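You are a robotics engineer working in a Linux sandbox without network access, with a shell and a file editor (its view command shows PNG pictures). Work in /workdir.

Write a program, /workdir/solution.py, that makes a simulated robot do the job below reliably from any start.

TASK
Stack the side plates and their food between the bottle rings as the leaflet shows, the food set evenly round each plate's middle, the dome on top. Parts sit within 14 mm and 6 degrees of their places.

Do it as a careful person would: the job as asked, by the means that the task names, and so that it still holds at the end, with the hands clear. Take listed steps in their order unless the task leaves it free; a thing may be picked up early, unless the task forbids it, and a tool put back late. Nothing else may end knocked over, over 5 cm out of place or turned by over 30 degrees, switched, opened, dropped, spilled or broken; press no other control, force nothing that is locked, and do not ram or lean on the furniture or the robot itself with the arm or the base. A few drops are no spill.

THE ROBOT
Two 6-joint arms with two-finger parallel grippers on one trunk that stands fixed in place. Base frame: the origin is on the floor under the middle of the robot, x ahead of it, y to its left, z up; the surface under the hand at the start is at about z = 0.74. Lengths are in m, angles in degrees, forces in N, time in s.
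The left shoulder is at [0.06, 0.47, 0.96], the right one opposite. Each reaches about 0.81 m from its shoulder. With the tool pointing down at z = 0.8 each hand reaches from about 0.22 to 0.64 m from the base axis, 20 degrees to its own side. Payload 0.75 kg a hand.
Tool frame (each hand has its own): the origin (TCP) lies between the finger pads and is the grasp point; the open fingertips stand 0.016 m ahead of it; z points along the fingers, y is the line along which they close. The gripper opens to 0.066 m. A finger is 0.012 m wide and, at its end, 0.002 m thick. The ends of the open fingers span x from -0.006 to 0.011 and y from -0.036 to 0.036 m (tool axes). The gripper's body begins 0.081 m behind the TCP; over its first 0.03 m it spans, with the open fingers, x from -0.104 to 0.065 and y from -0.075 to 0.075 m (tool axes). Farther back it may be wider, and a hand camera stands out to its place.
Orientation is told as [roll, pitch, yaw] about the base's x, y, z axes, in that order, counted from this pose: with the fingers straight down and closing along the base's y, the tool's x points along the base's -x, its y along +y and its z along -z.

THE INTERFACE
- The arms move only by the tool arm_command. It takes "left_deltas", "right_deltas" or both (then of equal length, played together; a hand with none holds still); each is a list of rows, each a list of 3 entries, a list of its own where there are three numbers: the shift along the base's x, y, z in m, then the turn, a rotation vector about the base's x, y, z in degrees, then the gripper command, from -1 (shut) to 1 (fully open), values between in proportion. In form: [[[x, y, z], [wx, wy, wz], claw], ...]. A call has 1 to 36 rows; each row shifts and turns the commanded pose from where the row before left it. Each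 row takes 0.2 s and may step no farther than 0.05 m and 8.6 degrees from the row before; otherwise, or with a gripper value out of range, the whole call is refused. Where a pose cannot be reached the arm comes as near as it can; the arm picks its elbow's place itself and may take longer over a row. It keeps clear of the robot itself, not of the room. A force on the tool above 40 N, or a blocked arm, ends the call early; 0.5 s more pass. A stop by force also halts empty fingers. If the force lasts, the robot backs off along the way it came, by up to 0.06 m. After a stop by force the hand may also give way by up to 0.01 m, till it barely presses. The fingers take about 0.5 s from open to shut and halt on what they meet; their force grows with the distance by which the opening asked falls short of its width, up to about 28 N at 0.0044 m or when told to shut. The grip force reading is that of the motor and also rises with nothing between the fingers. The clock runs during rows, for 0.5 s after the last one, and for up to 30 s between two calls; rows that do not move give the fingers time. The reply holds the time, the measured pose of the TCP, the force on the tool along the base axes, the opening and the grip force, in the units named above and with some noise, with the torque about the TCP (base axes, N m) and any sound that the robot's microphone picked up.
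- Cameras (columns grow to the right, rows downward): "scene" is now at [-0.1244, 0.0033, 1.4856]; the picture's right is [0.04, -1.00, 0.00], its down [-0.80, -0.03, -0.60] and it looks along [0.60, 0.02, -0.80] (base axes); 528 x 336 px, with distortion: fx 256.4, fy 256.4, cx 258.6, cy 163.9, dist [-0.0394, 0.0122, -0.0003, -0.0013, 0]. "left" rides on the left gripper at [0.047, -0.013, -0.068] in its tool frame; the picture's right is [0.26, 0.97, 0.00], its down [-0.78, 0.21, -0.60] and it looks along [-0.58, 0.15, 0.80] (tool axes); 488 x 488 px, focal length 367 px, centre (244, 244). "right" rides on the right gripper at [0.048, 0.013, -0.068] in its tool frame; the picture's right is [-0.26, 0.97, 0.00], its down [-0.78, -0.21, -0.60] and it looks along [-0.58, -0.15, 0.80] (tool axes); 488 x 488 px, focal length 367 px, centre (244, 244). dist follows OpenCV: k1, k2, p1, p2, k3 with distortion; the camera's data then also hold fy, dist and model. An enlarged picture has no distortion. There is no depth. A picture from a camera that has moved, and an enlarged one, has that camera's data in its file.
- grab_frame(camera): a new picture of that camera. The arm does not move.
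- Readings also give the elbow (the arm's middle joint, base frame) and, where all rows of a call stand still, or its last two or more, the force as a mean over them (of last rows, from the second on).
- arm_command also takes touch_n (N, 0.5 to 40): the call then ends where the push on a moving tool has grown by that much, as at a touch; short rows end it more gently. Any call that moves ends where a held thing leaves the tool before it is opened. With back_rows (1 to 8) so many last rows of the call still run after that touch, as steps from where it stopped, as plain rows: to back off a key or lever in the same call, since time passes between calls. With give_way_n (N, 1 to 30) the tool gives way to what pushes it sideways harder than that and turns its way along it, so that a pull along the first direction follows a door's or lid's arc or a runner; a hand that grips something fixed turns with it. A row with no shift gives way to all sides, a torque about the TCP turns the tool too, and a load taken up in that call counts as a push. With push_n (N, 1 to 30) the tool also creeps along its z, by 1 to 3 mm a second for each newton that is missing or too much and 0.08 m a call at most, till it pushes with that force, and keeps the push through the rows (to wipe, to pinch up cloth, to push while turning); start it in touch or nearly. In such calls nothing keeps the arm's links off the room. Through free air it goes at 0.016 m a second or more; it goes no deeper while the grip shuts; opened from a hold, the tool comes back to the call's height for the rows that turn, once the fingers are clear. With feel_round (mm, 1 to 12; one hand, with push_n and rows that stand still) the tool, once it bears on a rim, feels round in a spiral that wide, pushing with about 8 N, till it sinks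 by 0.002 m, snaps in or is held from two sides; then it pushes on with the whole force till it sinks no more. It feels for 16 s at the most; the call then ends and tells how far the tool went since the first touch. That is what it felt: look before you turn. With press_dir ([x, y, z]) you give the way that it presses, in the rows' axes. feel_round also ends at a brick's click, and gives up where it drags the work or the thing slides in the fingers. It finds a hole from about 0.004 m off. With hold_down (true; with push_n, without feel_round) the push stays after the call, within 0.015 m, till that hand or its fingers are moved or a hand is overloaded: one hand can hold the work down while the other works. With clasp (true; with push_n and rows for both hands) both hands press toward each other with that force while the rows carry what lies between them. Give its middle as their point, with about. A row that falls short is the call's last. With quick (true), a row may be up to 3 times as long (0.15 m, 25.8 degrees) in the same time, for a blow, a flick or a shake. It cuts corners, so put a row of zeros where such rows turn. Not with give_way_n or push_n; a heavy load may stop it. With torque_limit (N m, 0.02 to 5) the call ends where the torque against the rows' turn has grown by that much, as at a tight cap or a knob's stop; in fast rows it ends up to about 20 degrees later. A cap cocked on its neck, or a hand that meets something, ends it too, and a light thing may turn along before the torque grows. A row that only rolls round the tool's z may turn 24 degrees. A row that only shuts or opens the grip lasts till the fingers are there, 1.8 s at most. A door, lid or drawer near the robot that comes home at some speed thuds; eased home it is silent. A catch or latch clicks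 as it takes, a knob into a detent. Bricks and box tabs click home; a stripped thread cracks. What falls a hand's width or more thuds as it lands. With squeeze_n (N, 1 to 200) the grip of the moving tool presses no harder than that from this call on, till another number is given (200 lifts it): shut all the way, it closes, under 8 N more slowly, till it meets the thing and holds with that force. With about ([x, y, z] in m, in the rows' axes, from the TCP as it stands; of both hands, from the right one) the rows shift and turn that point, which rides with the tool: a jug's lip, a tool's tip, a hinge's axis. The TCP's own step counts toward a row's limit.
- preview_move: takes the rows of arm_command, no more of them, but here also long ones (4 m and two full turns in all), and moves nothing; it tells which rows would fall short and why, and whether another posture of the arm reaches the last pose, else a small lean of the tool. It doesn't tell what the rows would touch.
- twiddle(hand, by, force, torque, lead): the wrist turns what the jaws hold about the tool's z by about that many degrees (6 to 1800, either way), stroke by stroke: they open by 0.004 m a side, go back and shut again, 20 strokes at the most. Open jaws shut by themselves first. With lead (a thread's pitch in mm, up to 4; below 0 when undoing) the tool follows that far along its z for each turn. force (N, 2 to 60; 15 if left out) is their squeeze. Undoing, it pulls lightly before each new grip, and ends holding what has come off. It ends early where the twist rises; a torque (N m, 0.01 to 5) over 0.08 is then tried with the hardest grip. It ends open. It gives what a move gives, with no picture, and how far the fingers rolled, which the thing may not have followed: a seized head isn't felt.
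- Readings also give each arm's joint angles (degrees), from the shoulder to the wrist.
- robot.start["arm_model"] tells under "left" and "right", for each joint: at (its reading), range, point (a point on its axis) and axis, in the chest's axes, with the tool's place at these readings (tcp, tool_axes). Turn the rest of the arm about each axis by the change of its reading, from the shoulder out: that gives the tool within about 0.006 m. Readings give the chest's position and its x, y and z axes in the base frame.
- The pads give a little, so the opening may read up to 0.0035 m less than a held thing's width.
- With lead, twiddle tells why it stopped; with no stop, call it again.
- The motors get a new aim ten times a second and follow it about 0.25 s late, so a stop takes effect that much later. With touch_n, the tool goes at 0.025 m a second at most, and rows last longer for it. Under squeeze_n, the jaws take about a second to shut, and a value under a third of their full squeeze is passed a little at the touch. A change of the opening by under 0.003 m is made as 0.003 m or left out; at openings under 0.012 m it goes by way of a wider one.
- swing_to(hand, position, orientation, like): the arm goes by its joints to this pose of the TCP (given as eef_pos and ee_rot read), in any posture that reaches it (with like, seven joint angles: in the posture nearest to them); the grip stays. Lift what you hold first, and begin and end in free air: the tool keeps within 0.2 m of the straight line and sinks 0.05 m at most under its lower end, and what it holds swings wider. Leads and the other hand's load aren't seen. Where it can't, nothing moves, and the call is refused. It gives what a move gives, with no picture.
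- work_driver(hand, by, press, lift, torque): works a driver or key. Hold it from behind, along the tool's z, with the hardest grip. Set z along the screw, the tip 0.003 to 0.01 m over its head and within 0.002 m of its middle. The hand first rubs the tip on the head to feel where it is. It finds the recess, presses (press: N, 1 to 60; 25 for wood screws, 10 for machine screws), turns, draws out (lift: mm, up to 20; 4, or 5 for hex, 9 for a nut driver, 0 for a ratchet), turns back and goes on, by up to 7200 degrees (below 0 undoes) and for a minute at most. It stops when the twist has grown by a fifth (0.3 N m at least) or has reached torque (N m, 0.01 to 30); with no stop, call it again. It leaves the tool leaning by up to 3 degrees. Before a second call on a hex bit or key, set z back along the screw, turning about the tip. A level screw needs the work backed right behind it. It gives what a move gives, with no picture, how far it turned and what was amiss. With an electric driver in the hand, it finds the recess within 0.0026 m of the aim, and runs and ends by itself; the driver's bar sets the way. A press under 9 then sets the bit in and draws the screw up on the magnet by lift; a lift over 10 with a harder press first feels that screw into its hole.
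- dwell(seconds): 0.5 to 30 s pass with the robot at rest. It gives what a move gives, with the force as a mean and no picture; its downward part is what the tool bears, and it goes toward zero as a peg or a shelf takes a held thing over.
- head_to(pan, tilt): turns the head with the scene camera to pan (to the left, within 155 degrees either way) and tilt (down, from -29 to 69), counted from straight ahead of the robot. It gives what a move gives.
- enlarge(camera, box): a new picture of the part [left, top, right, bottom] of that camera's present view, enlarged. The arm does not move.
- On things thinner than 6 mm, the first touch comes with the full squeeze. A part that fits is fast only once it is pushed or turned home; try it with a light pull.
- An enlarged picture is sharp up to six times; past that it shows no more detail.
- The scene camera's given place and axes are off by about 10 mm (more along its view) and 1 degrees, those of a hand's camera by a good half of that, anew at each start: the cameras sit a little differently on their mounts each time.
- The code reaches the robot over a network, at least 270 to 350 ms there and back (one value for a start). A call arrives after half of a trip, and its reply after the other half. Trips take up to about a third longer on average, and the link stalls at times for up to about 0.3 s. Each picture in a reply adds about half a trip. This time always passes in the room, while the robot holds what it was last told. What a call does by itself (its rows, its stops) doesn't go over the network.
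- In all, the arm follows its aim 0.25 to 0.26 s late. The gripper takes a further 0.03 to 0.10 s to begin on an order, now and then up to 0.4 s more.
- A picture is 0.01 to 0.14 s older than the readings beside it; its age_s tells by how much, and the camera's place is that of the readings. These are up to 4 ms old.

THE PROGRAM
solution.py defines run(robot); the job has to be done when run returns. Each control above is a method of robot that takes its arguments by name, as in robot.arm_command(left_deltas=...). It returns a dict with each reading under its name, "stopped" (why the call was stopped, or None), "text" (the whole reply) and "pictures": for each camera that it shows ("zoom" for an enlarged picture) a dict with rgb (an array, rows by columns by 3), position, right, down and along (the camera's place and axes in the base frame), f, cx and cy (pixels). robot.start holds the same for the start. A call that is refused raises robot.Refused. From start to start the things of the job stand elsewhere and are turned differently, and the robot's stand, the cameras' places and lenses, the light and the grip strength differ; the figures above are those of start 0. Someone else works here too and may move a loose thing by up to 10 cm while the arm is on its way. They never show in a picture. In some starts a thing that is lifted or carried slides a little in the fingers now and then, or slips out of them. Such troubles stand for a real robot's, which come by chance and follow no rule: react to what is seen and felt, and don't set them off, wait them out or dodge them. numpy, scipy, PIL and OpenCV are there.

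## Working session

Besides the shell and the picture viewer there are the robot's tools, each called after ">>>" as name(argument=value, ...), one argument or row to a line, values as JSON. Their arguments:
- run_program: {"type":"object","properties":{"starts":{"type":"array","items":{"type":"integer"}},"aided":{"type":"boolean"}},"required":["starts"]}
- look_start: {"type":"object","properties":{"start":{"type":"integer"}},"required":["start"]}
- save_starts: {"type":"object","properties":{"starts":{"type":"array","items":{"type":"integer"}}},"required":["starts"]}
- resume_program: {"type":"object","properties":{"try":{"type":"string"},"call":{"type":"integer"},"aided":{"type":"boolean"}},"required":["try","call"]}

Start 0 reads:
time: 0.0
left_eef_pos: [0.3399, 0.0942, 0.9893]
left_ee_rot: [1.0, 0.8, -0.3]
left_ft_force: [0.4, 0.7, 0.1]
left_moment: [0.01, -0.01, 0.02]
left_width: 0.0661
left_gripper_force: 0.0
left_joint angles: [53.3, 23.4, 0.0, 70.8, 0.0, 87.0, 53.0]
left_elbow: [0.164, 0.3311, 1.2121]
right_eef_pos: [0.3599, -0.2125, 1.0593]
right_ee_rot: [-0.8, 0.8, 0.2]
right_ft_force: [0.1, -0.3, -0.1]
right_moment: [0.0, -0.01, -0.03]
right_width: 0.0661
right_gripper_force: 0.1
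right_joint angles: [40.7, 7.7, 0.0, 80.4, 0.0, 93.0, 40.4]
right_elbow: [0.1351, -0.405, 1.2491]
chest position: [0.0002, 0.0001, 0.9599]
chest axes: [[1.0, 0.0, 0.0], [0.0, 1.0, 0.0], [0.0, 0.0, 1.0]]
head pan, tilt: [2.2, 53.4]
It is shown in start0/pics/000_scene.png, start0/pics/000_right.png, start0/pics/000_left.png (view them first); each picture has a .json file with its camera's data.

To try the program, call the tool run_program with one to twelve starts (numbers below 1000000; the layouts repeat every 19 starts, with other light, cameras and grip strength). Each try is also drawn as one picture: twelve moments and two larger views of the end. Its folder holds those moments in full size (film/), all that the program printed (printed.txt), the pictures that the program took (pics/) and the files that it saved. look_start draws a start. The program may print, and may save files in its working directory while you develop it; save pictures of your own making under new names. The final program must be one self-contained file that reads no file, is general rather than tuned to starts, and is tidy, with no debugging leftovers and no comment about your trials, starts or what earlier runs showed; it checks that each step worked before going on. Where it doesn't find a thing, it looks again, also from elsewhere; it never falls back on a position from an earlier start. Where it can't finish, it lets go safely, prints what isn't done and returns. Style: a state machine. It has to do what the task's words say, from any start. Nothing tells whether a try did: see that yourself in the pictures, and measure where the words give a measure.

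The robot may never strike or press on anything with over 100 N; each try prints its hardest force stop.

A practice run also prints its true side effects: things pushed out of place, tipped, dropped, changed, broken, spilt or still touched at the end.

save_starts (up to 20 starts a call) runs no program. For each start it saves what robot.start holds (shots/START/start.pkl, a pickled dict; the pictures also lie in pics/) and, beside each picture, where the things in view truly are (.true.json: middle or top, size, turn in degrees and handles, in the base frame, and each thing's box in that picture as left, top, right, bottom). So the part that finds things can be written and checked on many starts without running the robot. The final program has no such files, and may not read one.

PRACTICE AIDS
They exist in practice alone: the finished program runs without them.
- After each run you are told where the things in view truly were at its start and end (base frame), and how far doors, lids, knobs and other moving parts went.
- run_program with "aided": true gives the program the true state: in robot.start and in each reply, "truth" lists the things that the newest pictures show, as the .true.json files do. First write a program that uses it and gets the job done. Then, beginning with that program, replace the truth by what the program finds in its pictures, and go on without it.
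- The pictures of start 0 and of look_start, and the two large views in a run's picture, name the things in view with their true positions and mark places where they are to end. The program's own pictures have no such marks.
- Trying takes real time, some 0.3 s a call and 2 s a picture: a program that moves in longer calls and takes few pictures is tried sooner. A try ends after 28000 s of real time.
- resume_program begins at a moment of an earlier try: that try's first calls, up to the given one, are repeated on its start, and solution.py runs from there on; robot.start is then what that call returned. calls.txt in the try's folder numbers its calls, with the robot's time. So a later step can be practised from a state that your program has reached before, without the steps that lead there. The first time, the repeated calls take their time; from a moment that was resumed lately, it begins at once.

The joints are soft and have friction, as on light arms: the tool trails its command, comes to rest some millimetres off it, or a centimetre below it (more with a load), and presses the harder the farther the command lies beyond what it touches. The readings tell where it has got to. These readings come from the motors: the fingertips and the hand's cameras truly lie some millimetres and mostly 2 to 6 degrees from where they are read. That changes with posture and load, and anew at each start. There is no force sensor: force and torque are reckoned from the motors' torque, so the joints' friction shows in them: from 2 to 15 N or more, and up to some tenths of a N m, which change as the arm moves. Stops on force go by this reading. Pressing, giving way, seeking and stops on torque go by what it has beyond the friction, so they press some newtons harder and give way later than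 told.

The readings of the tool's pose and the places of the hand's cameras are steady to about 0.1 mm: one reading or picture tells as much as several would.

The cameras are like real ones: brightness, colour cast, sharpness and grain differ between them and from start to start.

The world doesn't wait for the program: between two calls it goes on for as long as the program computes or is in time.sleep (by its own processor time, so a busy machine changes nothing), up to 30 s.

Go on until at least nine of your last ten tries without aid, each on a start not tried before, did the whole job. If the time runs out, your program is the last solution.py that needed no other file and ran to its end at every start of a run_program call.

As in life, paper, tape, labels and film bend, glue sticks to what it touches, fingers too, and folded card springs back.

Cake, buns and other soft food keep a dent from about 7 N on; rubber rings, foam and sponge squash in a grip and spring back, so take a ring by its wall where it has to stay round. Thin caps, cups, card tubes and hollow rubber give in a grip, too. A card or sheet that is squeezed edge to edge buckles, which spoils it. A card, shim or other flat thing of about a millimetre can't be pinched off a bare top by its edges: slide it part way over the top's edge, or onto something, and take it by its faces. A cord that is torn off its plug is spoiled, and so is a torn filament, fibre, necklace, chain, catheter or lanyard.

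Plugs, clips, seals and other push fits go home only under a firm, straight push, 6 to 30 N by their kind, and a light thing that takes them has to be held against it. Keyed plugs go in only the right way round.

```bash
cd /workdir; ls -laR . | head -60; cat start0/pics/*.json | head -150; nproc; free -g; python3 -c "import cv2, scipy, numpy; print(cv2.__version__, scipy.__version__, numpy.__version__)"; python3 --version; pip list 2>/dev/null
```

```text
.:
total 16
drwxr-xr-x  4 agent agent 4096 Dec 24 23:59 .
drwxr-xr-x 22 root  root  4096 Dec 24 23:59 ..
drwxr-xr-x  2 agent agent 4096 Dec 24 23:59 pics
drwxr-xr-x  3 agent agent 4096 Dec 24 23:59 start0

./pics:
total 8
drwxr-xr-x 2 agent agent 4096 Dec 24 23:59 .
drwxr-xr-x 4 agent agent 4096 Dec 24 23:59 ..

./start0:
total 12
drwxr-xr-x 3 agent agent 4096 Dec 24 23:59 .
drwxr-xr-x 4 agent agent 4096 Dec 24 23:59 ..
drwxr-xr-x 2 agent agent 4096 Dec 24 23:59 pics

./start0/pics:
total 1000
drwxr-xr-x 2 agent agent   4096 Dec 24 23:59 .
drwxr-xr-x 3 agent agent   4096 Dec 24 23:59 ..
-rw-r--r-- 1 agent agent    198 Jan  1  1970 000_left.json
-rw-r--r-- 1 agent agent 404216 Jan  1  1970 000_left.png
-rw-r--r-- 1 agent agent    200 Jan  1  1970 000_right.json
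-rw-r--r-- 1 agent agent 320646 Jan  1  1970 000_right.png
-rw-r--r-- 1 agent agent    277 Jan  1  1970 000_scene.json
-rw-r--r-- 1 agent agent 271186 Jan  1  1970 000_scene.png
{"position": [0.2928, 0.0802, 1.0576], "right": [-0.2515, 0.9676, 0.0209], "down": [0.7849, 0.1913, 0.5893], "along": [0.5662, 0.1647, -0.8076], "f": 367.2, "cx": 244.0, "cy": 244.0, "age_s": 0.045}{"position": [0.3131, -0.199, 1.1272], "right": [0.2516, 0.9677, -0.0164], "down": [0.7848, -0.1941, 0.5885], "along": [0.5663, -0.1609, -0.8083], "f": 367.2, "cx": 244.0, "cy": 244.0, "age_s": 0.036}{"position": [-0.1244, 0.0033, 1.4856], "right": [0.0389, -0.9992, 0.0], "down": [-0.802, -0.0312, -0.5965], "along": [0.596, 0.0232, -0.8026], "f": 256.4, "cx": 258.6, "cy": 163.9, "fy": 256.4, "dist": [-0.0394, 0.0122, -0.0003, -0.0013, 0], "model": "radial", "age_s": 0.048}2
               total        used        free      shared  buff/cache   available
Mem:               3           0           3           0           0           3
Swap:              0           0           0
4.12.0 1.16.1 2.3.5
Python 3.13.15
```

View /workdir/start0/pics/000_scene.png

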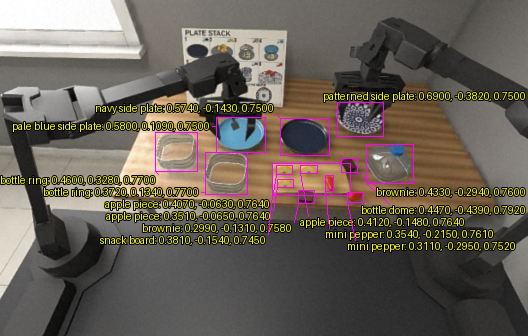

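View /workdir/start0/pics/000_right.png

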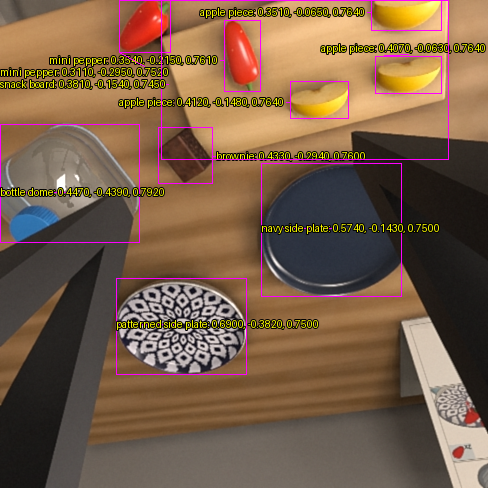

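View /workdir/start0/pics/000_left.png

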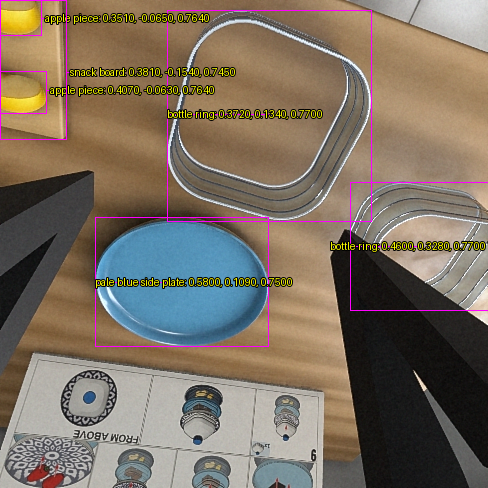

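>>> save_starts(
  starts=[0,1,2,3,4,5,6,7,8,9,10,11,12,13,14,15,16,17,18],
)

```text
shots/0: start.pkl, pics/000_scene.true.json, pics/000_right.true.json, pics/000_left.true.json
shots/1: start.pkl, pics/000_scene.true.json, pics/000_right.true.json, pics/000_left.true.json
shots/2: start.pkl, pics/000_scene.true.json, pics/000_right.true.json, pics/000_left.true.json
shots/3: start.pkl, pics/000_scene.true.json, pics/000_right.true.json, pics/000_left.true.json
shots/4: start.pkl, pics/000_scene.true.json, pics/000_right.true.json, pics/000_left.true.json
shots/5: start.pkl, pics/000_scene.true.json, pics/000_right.true.json, pics/000_left.true.json
shots/6: start.pkl, pics/000_scene.true.json, pics/000_right.true.json, pics/000_left.true.json
shots/7: start.pkl, pics/000_scene.true.json, pics/000_right.true.json, pics/000_left.true.json
shots/8: start.pkl, pics/000_scene.true.json, pics/000_right.true.json, pics/000_left.true.json
shots/9: start.pkl, pics/000_scene.true.json, pics/000_right.true.json, pics/000_left.true.json
shots/10: start.pkl, pics/000_scene.true.json, pics/000_right.true.json, pics/000_left.true.json
shots/11: start.pkl, pics/000_scene.true.json, pics/000_right.true.json, pics/000_left.true.json
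shots/12: start.pkl, pics/000_scene.true.json, pics/000_right.true.json, pics/000_left.true.json
shots/13: start.pkl, pics/000_scene.true.json, pics/000_right.true.json, pics/000_left.true.json
shots/14: start.pkl, pics/000_scene.true.json, pics/000_right.true.json, pics/000_left.true.json
shots/15: start.pkl, pics/000_scene.true.json, pics/000_right.true.json, pics/000_left.true.json
shots/16: start.pkl, pics/000_scene.true.json, pics/000_right.true.json, pics/000_left.true.json
shots/17: start.pkl, pics/000_scene.true.json, pics/000_right.true.json, pics/000_left.true.json
shots/18: start.pkl, pics/000_scene.true.json, pics/000_right.true.json, pics/000_left.true.json
```

>>> look_start(
  start=1,
)

```text
time: 0.0
left_eef_pos: [0.3341, 0.1153, 1.0475]
left_ee_rot: [1.0, 0.8, -0.2]
left_ft_force: [0.2, 0.1, -0.2]
left_moment: [-0.03, 0.01, -0.01]
left_width: 0.066
left_gripper_force: 0.1
left_joint angles: [52.3, 18.9, 0.0, 66.7, 0.1, 95.7, 52.0]
left_elbow: [0.1539, 0.3481, 1.2239]
right_eef_pos: [0.3728, -0.1867, 0.9998]
right_ee_rot: [-0.8, 1.0, 0.2]
right_ft_force: [0.8, -0.9, 0.0]
right_moment: [0.01, -0.01, -0.05]
right_width: 0.066
right_gripper_force: 0.0
right_joint angles: [42.1, 13.7, 0.0, 83.5, 0.0, 84.1, 41.9]
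right_elbow: [0.1559, -0.3831, 1.237]
chest position: [0.0002, -0.0, 0.96]
chest axes: [[1.0, 0.0, 0.0], [0.0, 1.0, 0.0], [0.0, 0.0, 1.0]]
head pan, tilt: [1.5, 57.7]
pictures: runs/002_start1/pics/000_scene.png, runs/002_start1/pics/000_right.png, runs/002_start1/pics/000_left.png
```

```bash
cd /workdir; ls -R shots/0 runs; cat shots/0/pics/000_scene.true.json; echo; python3 -c "
import pickle
d=pickle.load(open('shots/0/start.pkl','rb'))
for k,v in d.items():
    if k=='pictures':
        for c,p in v.items(): print(c,{a:(b if a!='rgb' else b.shape) for a,b in p.items()})
    else: print(k,':',v)
"
```

```text
runs:
002_start1

runs/002_start1:
pics

runs/002_start1/pics:
000_left.json
000_left.png
000_right.json
000_right.png
000_scene.json
000_scene.png

shots/0:
pics
start.pkl

shots/0/pics:
000_left.json
000_left.png
000_left.true.json
000_right.json
000_right.png
000_right.true.json
000_scene.json
000_scene.png
000_scene.true.json
{"time_s": 0.0, "things": [{"name": "navy side plate", "centre": [0.574, -0.143, 0.75], "size": [0.191, 0.191, 0.02], "yaw": -88.0, "tilt": 0, "foot_top_z": [0.74, 0.76], "box": [280, 118, 329, 155]}, {"name": "pale blue side plate", "centre": [0.58, 0.109, 0.75], "size": [0.191, 0.191, 0.02], "yaw": -91.0, "tilt": 0, "foot_top_z": [0.74, 0.76], "box": [216, 117, 265, 152]}, {"name": "patterned side plate", "centre": [0.69, -0.382, 0.75], "size": [0.191, 0.191, 0.02], "yaw": -89.0, "tilt": 0, "foot_top_z": [0.74, 0.76], "box": [337, 102, 383, 136]}, {"name": "bottle ring", "centre": [0.46, 0.328, 0.77], "size": [0.13, 0.13, 0.06], "yaw": -84.0, "tilt": 0, "foot_top_z": [0.74, 0.8], "box": [155, 132, 197, 171]}, {"name": "bottle ring", "centre": [0.372, 0.134, 0.77], "size": [0.13, 0.13, 0.06], "yaw": -93.0, "tilt": 0, "foot_top_z": [0.74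, 0.8], "box": [205, 152, 247, 194]}, {"name": "bottle dome", "centre": [0.447, -0.439, 0.792], "size": [0.13, 0.13, 0.104], "yaw": 107.0, "tilt": 0, "foot_top_z": [0.74, 0.844], "box": [366, 144, 413, 183]}, {"name": "apple piece", "centre": [0.407, -0.063, 0.764], "size": [0.056, 0.029, 0.027], "yaw": -94.0, "tilt": 0, "foot_top_z": [0.75, 0.777], "box": [276, 165, 292, 174]}, {"name": "apple piece", "centre": [0.351, -0.065, 0.764], "size": [0.056, 0.029, 0.027], "yaw": -94.0, "tilt": 0, "foot_top_z": [0.75, 0.777], "box": [277, 179, 293, 187]}, {"name": "apple piece", "centre": [0.412, -0.148, 0.764], "size": [0.056, 0.029, 0.027], "yaw": -88.0, "tilt": 0, "foot_top_z": [0.75, 0.777], "box": [300, 165, 317, 173]}, {"name": "brownie", "centre": [0.299, -0.131, 0.758], "size": [0.045, 0.034, 0.026], "yaw": 86.0, "tilt": 20, "foot_top_z": [0.74, 0.776], "box": [298, 190, 314, 203]}, {"name": "brownie", "centre": [0.433, -0.294, 0.76], "size": [0.045, 0.034, 0.026], "yaw": -157.0, "tilt": 18, "foot_top_z": [0.74, 0.78], "box": [341, 158, 357, 172]}, {"name": "mini pepper", "centre": [0.354, -0.215, 0.761], "size": [0.06, 0.028, 0.022], "yaw": 5.0, "tilt": 5, "foot_top_z": [0.747, 0.775], "box": [325, 175, 333, 191]}, {"name": "mini pepper", "centre": [0.311, -0.295, 0.752], "size": [0.06, 0.028, 0.022], "yaw": 112.0, "tilt": 39, "foot_top_z": [0.732, 0.773], "box": [347, 192, 363, 202]}, {"name": "snack board", "centre": [0.381, -0.154, 0.745], "size": [0.26, 0.125, 0.01], "yaw": -88.0, "tilt": 0, "foot_top_z": [0.74, 0.75], "box": [272, 163, 350, 195]}]}
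stopped : None
text : time: 0.0
left_eef_pos: [0.3399, 0.0942, 0.9893]
left_ee_rot: [1.0, 0.8, -0.3]
left_ft_force: [0.4, 0.7, 0.1]
left_moment: [0.01, -0.01, 0.02]
left_width: 0.0661
left_gripper_force: 0.0
left_joint angles: [53.3, 23.4, 0.0, 70.8, 0.0, 87.0, 53.0]
left_elbow: [0.164, 0.3311, 1.2121]
right_eef_pos: [0.3599, -0.2125, 1.0593]
right_ee_rot: [-0.8, 0.8, 0.2]
right_ft_force: [0.1, -0.3, -0.1]
right_moment: [0.0, -0.01, -0.03]
right_width: 0.0661
right_gripper_force: 0.1
right_joint angles: [40.7, 7.7, 0.0, 80.4, 0.0, 93.0, 40.4]
right_elbow: [0.1351, -0.405, 1.2491]
chest position: [0.0002, 0.0001, 0.9599]
chest axes: [[1.0, 0.0, 0.0], [0.0, 1.0, 0.0], [0.0, 0.0, 1.0]]
head pan, tilt: [2.2, 53.4]
time : 0.0
left_eef_pos : [0.3399, 0.0942, 0.9893]
left_ee_rot : [1.0, 0.8, -0.3]
left_ft_force : [0.4, 0.7, 0.1]
left_moment : [0.01, -0.01, 0.02]
left_width : 0.0661
left_gripper_force : 0.0
left_joint angles : [53.3, 23.4, 0.0, 70.8, 0.0, 87.0, 53.0]
left_elbow : [0.164, 0.3311, 1.2121]
right_eef_pos : [0.3599, -0.2125, 1.0593]
right_ee_rot : [-0.8, 0.8, 0.2]
right_ft_force : [0.1, -0.3, -0.1]
right_moment : [0.0, -0.01, -0.03]
right_width : 0.0661
right_gripper_force : 0.1
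right_joint angles : [40.7, 7.7, 0.0, 80.4, 0.0, 93.0, 40.4]
right_elbow : [0.1351, -0.405, 1.2491]
chest position : [0.0002, 0.0001, 0.9599]
chest axes : [[1.0, 0.0, 0.0], [0.0, 1.0, 0.0], [0.0, 0.0, 1.0]]
head pan, tilt : [2.2, 53.4]
scene {'position': array([-0.1244,  0.0033,  1.4856]), 'right': array([ 0.0389, -0.9992,  0.    ]), 'down': array([-0.802 , -0.0312, -0.5965]), 'along': array([ 0.596 ,  0.0232, -0.8026]), 'f': 256.4, 'cx': 258.6, 'cy': 163.9, 'fy': 256.4, 'dist': array([-0.0394,  0.0122, -0.0003, -0.0013,  0.    ]), 'model': 'radial', 'age_s': 0.048, 'rgb': (336, 528, 3)}
right {'position': array([ 0.3131, -0.199 ,  1.1272]), 'right': array([ 0.2516,  0.9677, -0.0164]), 'down': array([ 0.7848, -0.1941,  0.5885]), 'along': array([ 0.5663, -0.1609, -0.8083]), 'f': 367.2, 'cx': 244.0, 'cy': 244.0, 'age_s': 0.036, 'rgb': (488, 488, 3)}
left {'position': array([0.2928, 0.0802, 1.0576]), 'right': array([-0.2515,  0.9676,  0.0209]), 'down': array([0.7849, 0.1913, 0.5893]), 'along': array([ 0.5662,  0.1647, -0.8076]), 'f': 367.2, 'cx': 244.0, 'cy': 244.0, 'age_s': 0.045, 'rgb': (488, 488, 3)}
arm_model : {'left': {'at': [53.31, 23.43, 0.0, 70.84, 0.04, 87.04, 52.98], 'range': [[-175.0, 175.0], [-104.0, 70.0], [0.0, 0.0], [2.0, 178.0], [-175.0, 175.0], [-105.0, 126.0], [-175.0, 175.0]], 'point': [[0.06, 0.47, -0.048], [0.06, 0.47, 0.0], [0.06, 0.47, 0.0], [0.1639, 0.3305, 0.2516], [0.2831, 0.1706, 0.2367], [0.3427, 0.0906, 0.2292], [0.3412, 0.0925, 0.1245]], 'axis': [[0.0, 0.0, -1.0], [0.8019, 0.5975, 0.0], [0.0, 0.0, 0.0], [0.8019, 0.5975, 0.0], [-0.5959, 0.7996, 0.0745], [0.8018, 0.5976, -0.0007], [0.0142, -0.018, 0.9997]], 'slides': [False, False, False, False, False, False, False], 'tcp': [0.3399, 0.0942, 0.0295], 'tool_axes': [[-0.9999, 0.0047, 0.0135], [0.005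, 0.9998, 0.0179], [-0.0134, 0.018, -0.9997]]}, 'right': {'at': [40.69, 7.73, 0.0, 80.44, -0.04, 92.96, 40.41], 'range': [[-175.0, 175.0], [-104.0, 70.0], [0.0, 0.0], [2.0, 178.0], [-175.0, 175.0], [-105.0, 126.0], [-175.0, 175.0]], 'point': [[0.06, -0.47, -0.0481], [0.06, -0.47, 0.0], [0.06, -0.47, 0.0], [0.1353, -0.4052, 0.2893], [0.2869, -0.2749, 0.2957], [0.3627, -0.2098, 0.2989], [0.3612, -0.2112, 0.1942]], 'axis': [[0.0, 0.0, 1.0], [-0.6519, 0.7583, 0.0], [0.0, 0.0, 0.0], [-0.6519, 0.7583, 0.0], [0.7579, 0.6516, 0.032], [-0.6519, 0.7583, -0.0007], [-0.0145, -0.0134, -0.9998]], 'slides': [False, False, False, False, False, False, False], 'tcp': [0.3599, -0.2124, 0.0992], 'tool_axes': [[-0.9999, -0.004, 0.0137], [-0.0041, 0.9999, -0.0133], [-0.0137, -0.0134, -0.9998]]}}
```

View /workdir/runs/002_start1/pics/000_scene.png

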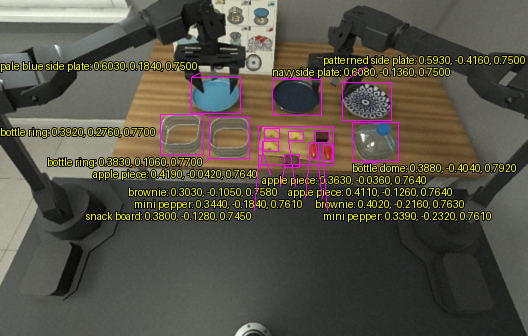

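```bash
cd /workdir; mkdir -p v; cat > montage.py <<'E'
import pickle, numpy as np, cv2, json
ims=[]
for s in range(19):
    d=pickle.load(open(f'shots/{s}/start.pkl','rb'))
    im=d['pictures']['scene']['rgb'].copy()
    cv2.putText(im,str(s),(5,25),0,0.8,(255,255,0),2)
    ims.append(im)
ims.append(np.zeros_like(ims[0]))
for k,(a,b) in enumerate([(0,9),(9,18)]):
    sub=ims[a:b]
    M=np.vstack([np.hstack(sub[i*3:i*3+3]) for i in range(3)])
    cv2.imwrite(f'v/m{k}.png',M[...,::-1])
for s in range(19):
    T={}
    print('start',s)
    seen=set()
    for c in ['scene','left','right']:
        for t in json.load(open(f'shots/{s}/pics/000_{c}.true.json'))['things']:
            k=(t['name'],tuple(t['centre']))
            if k in seen: continue
            seen.add(k)
            print('   ',t['name'][:14].ljust(14),t['centre'],t['size'],t['yaw'],t['tilt'],t['foot_top_z'], c if c!='scene' else '')
E
python3 montage.py > v/all.txt; head -80 v/all.txt
```

```text
start 0
    navy side plat [0.574, -0.143, 0.75] [0.191, 0.191, 0.02] -88.0 0 [0.74, 0.76] 
    pale blue side [0.58, 0.109, 0.75] [0.191, 0.191, 0.02] -91.0 0 [0.74, 0.76] 
    patterned side [0.69, -0.382, 0.75] [0.191, 0.191, 0.02] -89.0 0 [0.74, 0.76] 
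    bottle ring    [0.46, 0.328, 0.77] [0.13, 0.13, 0.06] -84.0 0 [0.74, 0.8] 
    bottle ring    [0.372, 0.134, 0.77] [0.13, 0.13, 0.06] -93.0 0 [0.74, 0.8] 
    bottle dome    [0.447, -0.439, 0.792] [0.13, 0.13, 0.104] 107.0 0 [0.74, 0.844] 
    apple piece    [0.407, -0.063, 0.764] [0.056, 0.029, 0.027] -94.0 0 [0.75, 0.777] 
    apple piece    [0.351, -0.065, 0.764] [0.056, 0.029, 0.027] -94.0 0 [0.75, 0.777] 
    apple piece    [0.412, -0.148, 0.764] [0.056, 0.029, 0.027] -88.0 0 [0.75, 0.777] 
    brownie        [0.299, -0.131, 0.758] [0.045, 0.034, 0.026] 86.0 20 [0.74, 0.776] 
    brownie        [0.433, -0.294, 0.76] [0.045, 0.034, 0.026] -157.0 18 [0.74, 0.78] 
    mini pepper    [0.354, -0.215, 0.761] [0.06, 0.028, 0.022] 5.0 5 [0.747, 0.775] 
    mini pepper    [0.311, -0.295, 0.752] [0.06, 0.028, 0.022] 112.0 39 [0.732, 0.773] 
    snack board    [0.381, -0.154, 0.745] [0.26, 0.125, 0.01] -88.0 0 [0.74, 0.75] 
start 1
    navy side plat [0.608, -0.136, 0.75] [0.191, 0.191, 0.02] -98.0 0 [0.74, 0.76] 
    pale blue side [0.603, 0.184, 0.75] [0.191, 0.191, 0.02] 95.0 0 [0.74, 0.76] 
    patterned side [0.593, -0.416, 0.75] [0.191, 0.191, 0.02] -97.0 0 [0.74, 0.76] 
    bottle ring    [0.392, 0.276, 0.77] [0.13, 0.13, 0.06] -88.0 0 [0.74, 0.8] 
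    bottle ring    [0.383, 0.106, 0.77] [0.13, 0.13, 0.06] 93.0 0 [0.74, 0.8] 
    bottle dome    [0.388, -0.404, 0.792] [0.13, 0.13, 0.104] -79.0 0 [0.74, 0.844] 
    apple piece    [0.419, -0.042, 0.764] [0.056, 0.029, 0.027] -102.0 0 [0.75, 0.777] 
    apple piece    [0.363, -0.036, 0.764] [0.056, 0.029, 0.027] -102.0 0 [0.75, 0.777] 
    apple piece    [0.411, -0.126, 0.764] [0.056, 0.029, 0.027] -97.0 0 [0.75, 0.777] 
    brownie        [0.303, -0.105, 0.758] [0.045, 0.034, 0.026] -105.0 18 [0.74, 0.777] 
    brownie        [0.402, -0.216, 0.763] [0.045, 0.034, 0.026] -91.0 0 [0.75, 0.776] 
    mini pepper    [0.344, -0.184, 0.761] [0.06, 0.028, 0.022] -3.0 5 [0.747, 0.775] 
    mini pepper    [0.339, -0.232, 0.761] [0.06, 0.028, 0.022] 0.0 5 [0.747, 0.775] 
    snack board    [0.38, -0.128, 0.745] [0.26, 0.125, 0.01] -96.0 0 [0.74, 0.75] 
start 2
    navy side plat [0.579, -0.071, 0.75] [0.191, 0.191, 0.02] -4.0 0 [0.74, 0.76] 
    pale blue side [0.585, 0.209, 0.75] [0.191, 0.191, 0.02] -84.0 0 [0.74, 0.76] 
    patterned side [0.572, -0.363, 0.75] [0.191, 0.191, 0.02] -94.0 0 [0.74, 0.76] 
    bottle ring    [0.379, 0.326, 0.77] [0.13, 0.13, 0.06] -117.0 0 [0.74, 0.8] 
    bottle ring    [0.384, 0.12, 0.77] [0.13, 0.13, 0.06] -98.0 0 [0.74, 0.8] 
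    bottle dome    [0.383, -0.383, 0.792] [0.13, 0.13, 0.104] -94.0 0 [0.74, 0.844] 
    apple piece    [0.412, -0.015, 0.764] [0.056, 0.029, 0.027] -95.0 0 [0.75, 0.777] 
    apple piece    [0.356, -0.015, 0.764] [0.056, 0.029, 0.027] -95.0 0 [0.75, 0.777] 
    apple piece    [0.414, -0.1, 0.764] [0.056, 0.029, 0.027] -90.0 0 [0.75, 0.777] 
    brownie        [0.353, -0.1, 0.763] [0.045, 0.034, 0.026] -90.0 0 [0.75, 0.776] 
    brownie        [0.374, -0.229, 0.763] [0.045, 0.034, 0.026] 173.0 0 [0.75, 0.776] 
    mini pepper    [0.309, -0.212, 0.754] [0.06, 0.028, 0.022] -90.0 49 [0.732, 0.775] 
    mini pepper    [0.295, -0.057, 0.751] [0.06, 0.028, 0.022] -91.0 5 [0.737, 0.765] 
    snack board    [0.383, -0.105, 0.745] [0.26, 0.125, 0.01] -90.0 0 [0.74, 0.75] 
start 3
    navy side plat [0.578, -0.093, 0.75] [0.191, 0.191, 0.02] -94.0 0 [0.74, 0.76] 
    pale blue side [0.579, 0.137, 0.75] [0.191, 0.191, 0.02] -88.0 0 [0.74, 0.76] 
    patterned side [0.597, -0.341, 0.75] [0.191, 0.191, 0.02] -117.0 0 [0.74, 0.76] 
    bottle ring    [0.422, 0.318, 0.77] [0.13, 0.13, 0.06] -90.0 0 [0.74, 0.8] 
    bottle ring    [0.386, 0.111, 0.77] [0.13, 0.13, 0.06] -90.0 0 [0.74, 0.8] 
    bottle dome    [0.378, -0.422, 0.792] [0.13, 0.13, 0.104] -96.0 0 [0.74, 0.844] 
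    apple piece    [0.412, -0.065, 0.764] [0.056, 0.029, 0.027] -95.0 0 [0.75, 0.777] 
    apple piece    [0.356, -0.065, 0.764] [0.056, 0.029, 0.027] -95.0 0 [0.75, 0.777] 
    apple piece    [0.414, -0.15, 0.764] [0.056, 0.029, 0.027] -90.0 0 [0.75, 0.777] 
    brownie        [0.353, -0.15, 0.763] [0.045, 0.034, 0.026] -90.0 0 [0.75, 0.776] 
    brownie        [0.429, -0.264, 0.763] [0.045, 0.034, 0.026] -71.0 0 [0.75, 0.776] 
    mini pepper    [0.297, -0.166, 0.751] [0.06, 0.028, 0.022] 91.0 5 [0.737, 0.765] 
    mini pepper    [0.331, -0.276, 0.761] [0.06, 0.028, 0.022] -73.0 5 [0.747, 0.775] 
    snack board    [0.383, -0.155, 0.745] [0.26, 0.125, 0.01] -90.0 0 [0.74, 0.75] 
start 4
    navy side plat [0.591, 0.033, 0.75] [0.191, 0.191, 0.02] -71.0 0 [0.74, 0.76] 
    pale blue side [0.592, 0.299, 0.75] [0.191, 0.191, 0.02] -77.0 0 [0.74, 0.76] 
    patterned side [0.589, -0.245, 0.75] [0.191, 0.191, 0.02] 77.0 0 [0.74, 0.76] 
    bottle ring    [0.385, 0.44, 0.77] [0.13, 0.13, 0.06] -87.0 0 [0.74, 0.8] 
    bottle ring    [0.378, 0.214, 0.77] [0.13, 0.13, 0.06] -89.0 0 [0.74, 0.8] 
    bottle dome    [0.379, -0.262, 0.792] [0.13, 0.13, 0.104] -85.0 0 [0.74, 0.844] 
    apple piece    [0.412, 0.085, 0.764] [0.056, 0.029, 0.027] -95.0 0 [0.75, 0.777] 
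    apple piece    [0.356, 0.085, 0.764] [0.056, 0.029, 0.027] -95.0 0 [0.75, 0.777] 
    apple piece    [0.414, 0.0, 0.764] [0.056, 0.029, 0.027] -90.0 0 [0.75, 0.777] 
    brownie        [0.307, 0.007, 0.759] [0.045, 0.034, 0.026] 91.0 23 [0.74, 0.777] 
    brownie        [0.415, -0.09, 0.763] [0.045, 0.034, 0.026] -85.0 0 [0.75, 0.776] 
    mini pepper    [0.354, -0.065, 0.761] [0.06, 0.028, 0.022] 4.0 5 [0.747, 0.775] 
    mini pepper    [0.354, -0.113, 0.761] [0.06, 0.028, 0.022] 6.0 5 [0.747, 0.775] 
    snack board    [0.383, -0.005, 0.745] [0.26, 0.125, 0.01] -90.0 0 [0.74, 0.75] 
    stacking leafl [0.851, 0.365, 0.873] [0.42, 0.193, 0.265] -92.0 0 [0.74, 1.005] 
start 5
    navy side plat [0.533, 0.007, 0.75] [0.191, 0.191, 0.02] -85.0 0 [0.74, 0.76] 
    pale blue side [0.555, 0.315, 0.75] [0.191, 0.191, 0.02] -84.0 0 [0.74, 0.76] 
    patterned side [0.581, -0.26, 0.75] [0.191, 0.191, 0.02] -86.0 0 [0.74, 0.76] 
```

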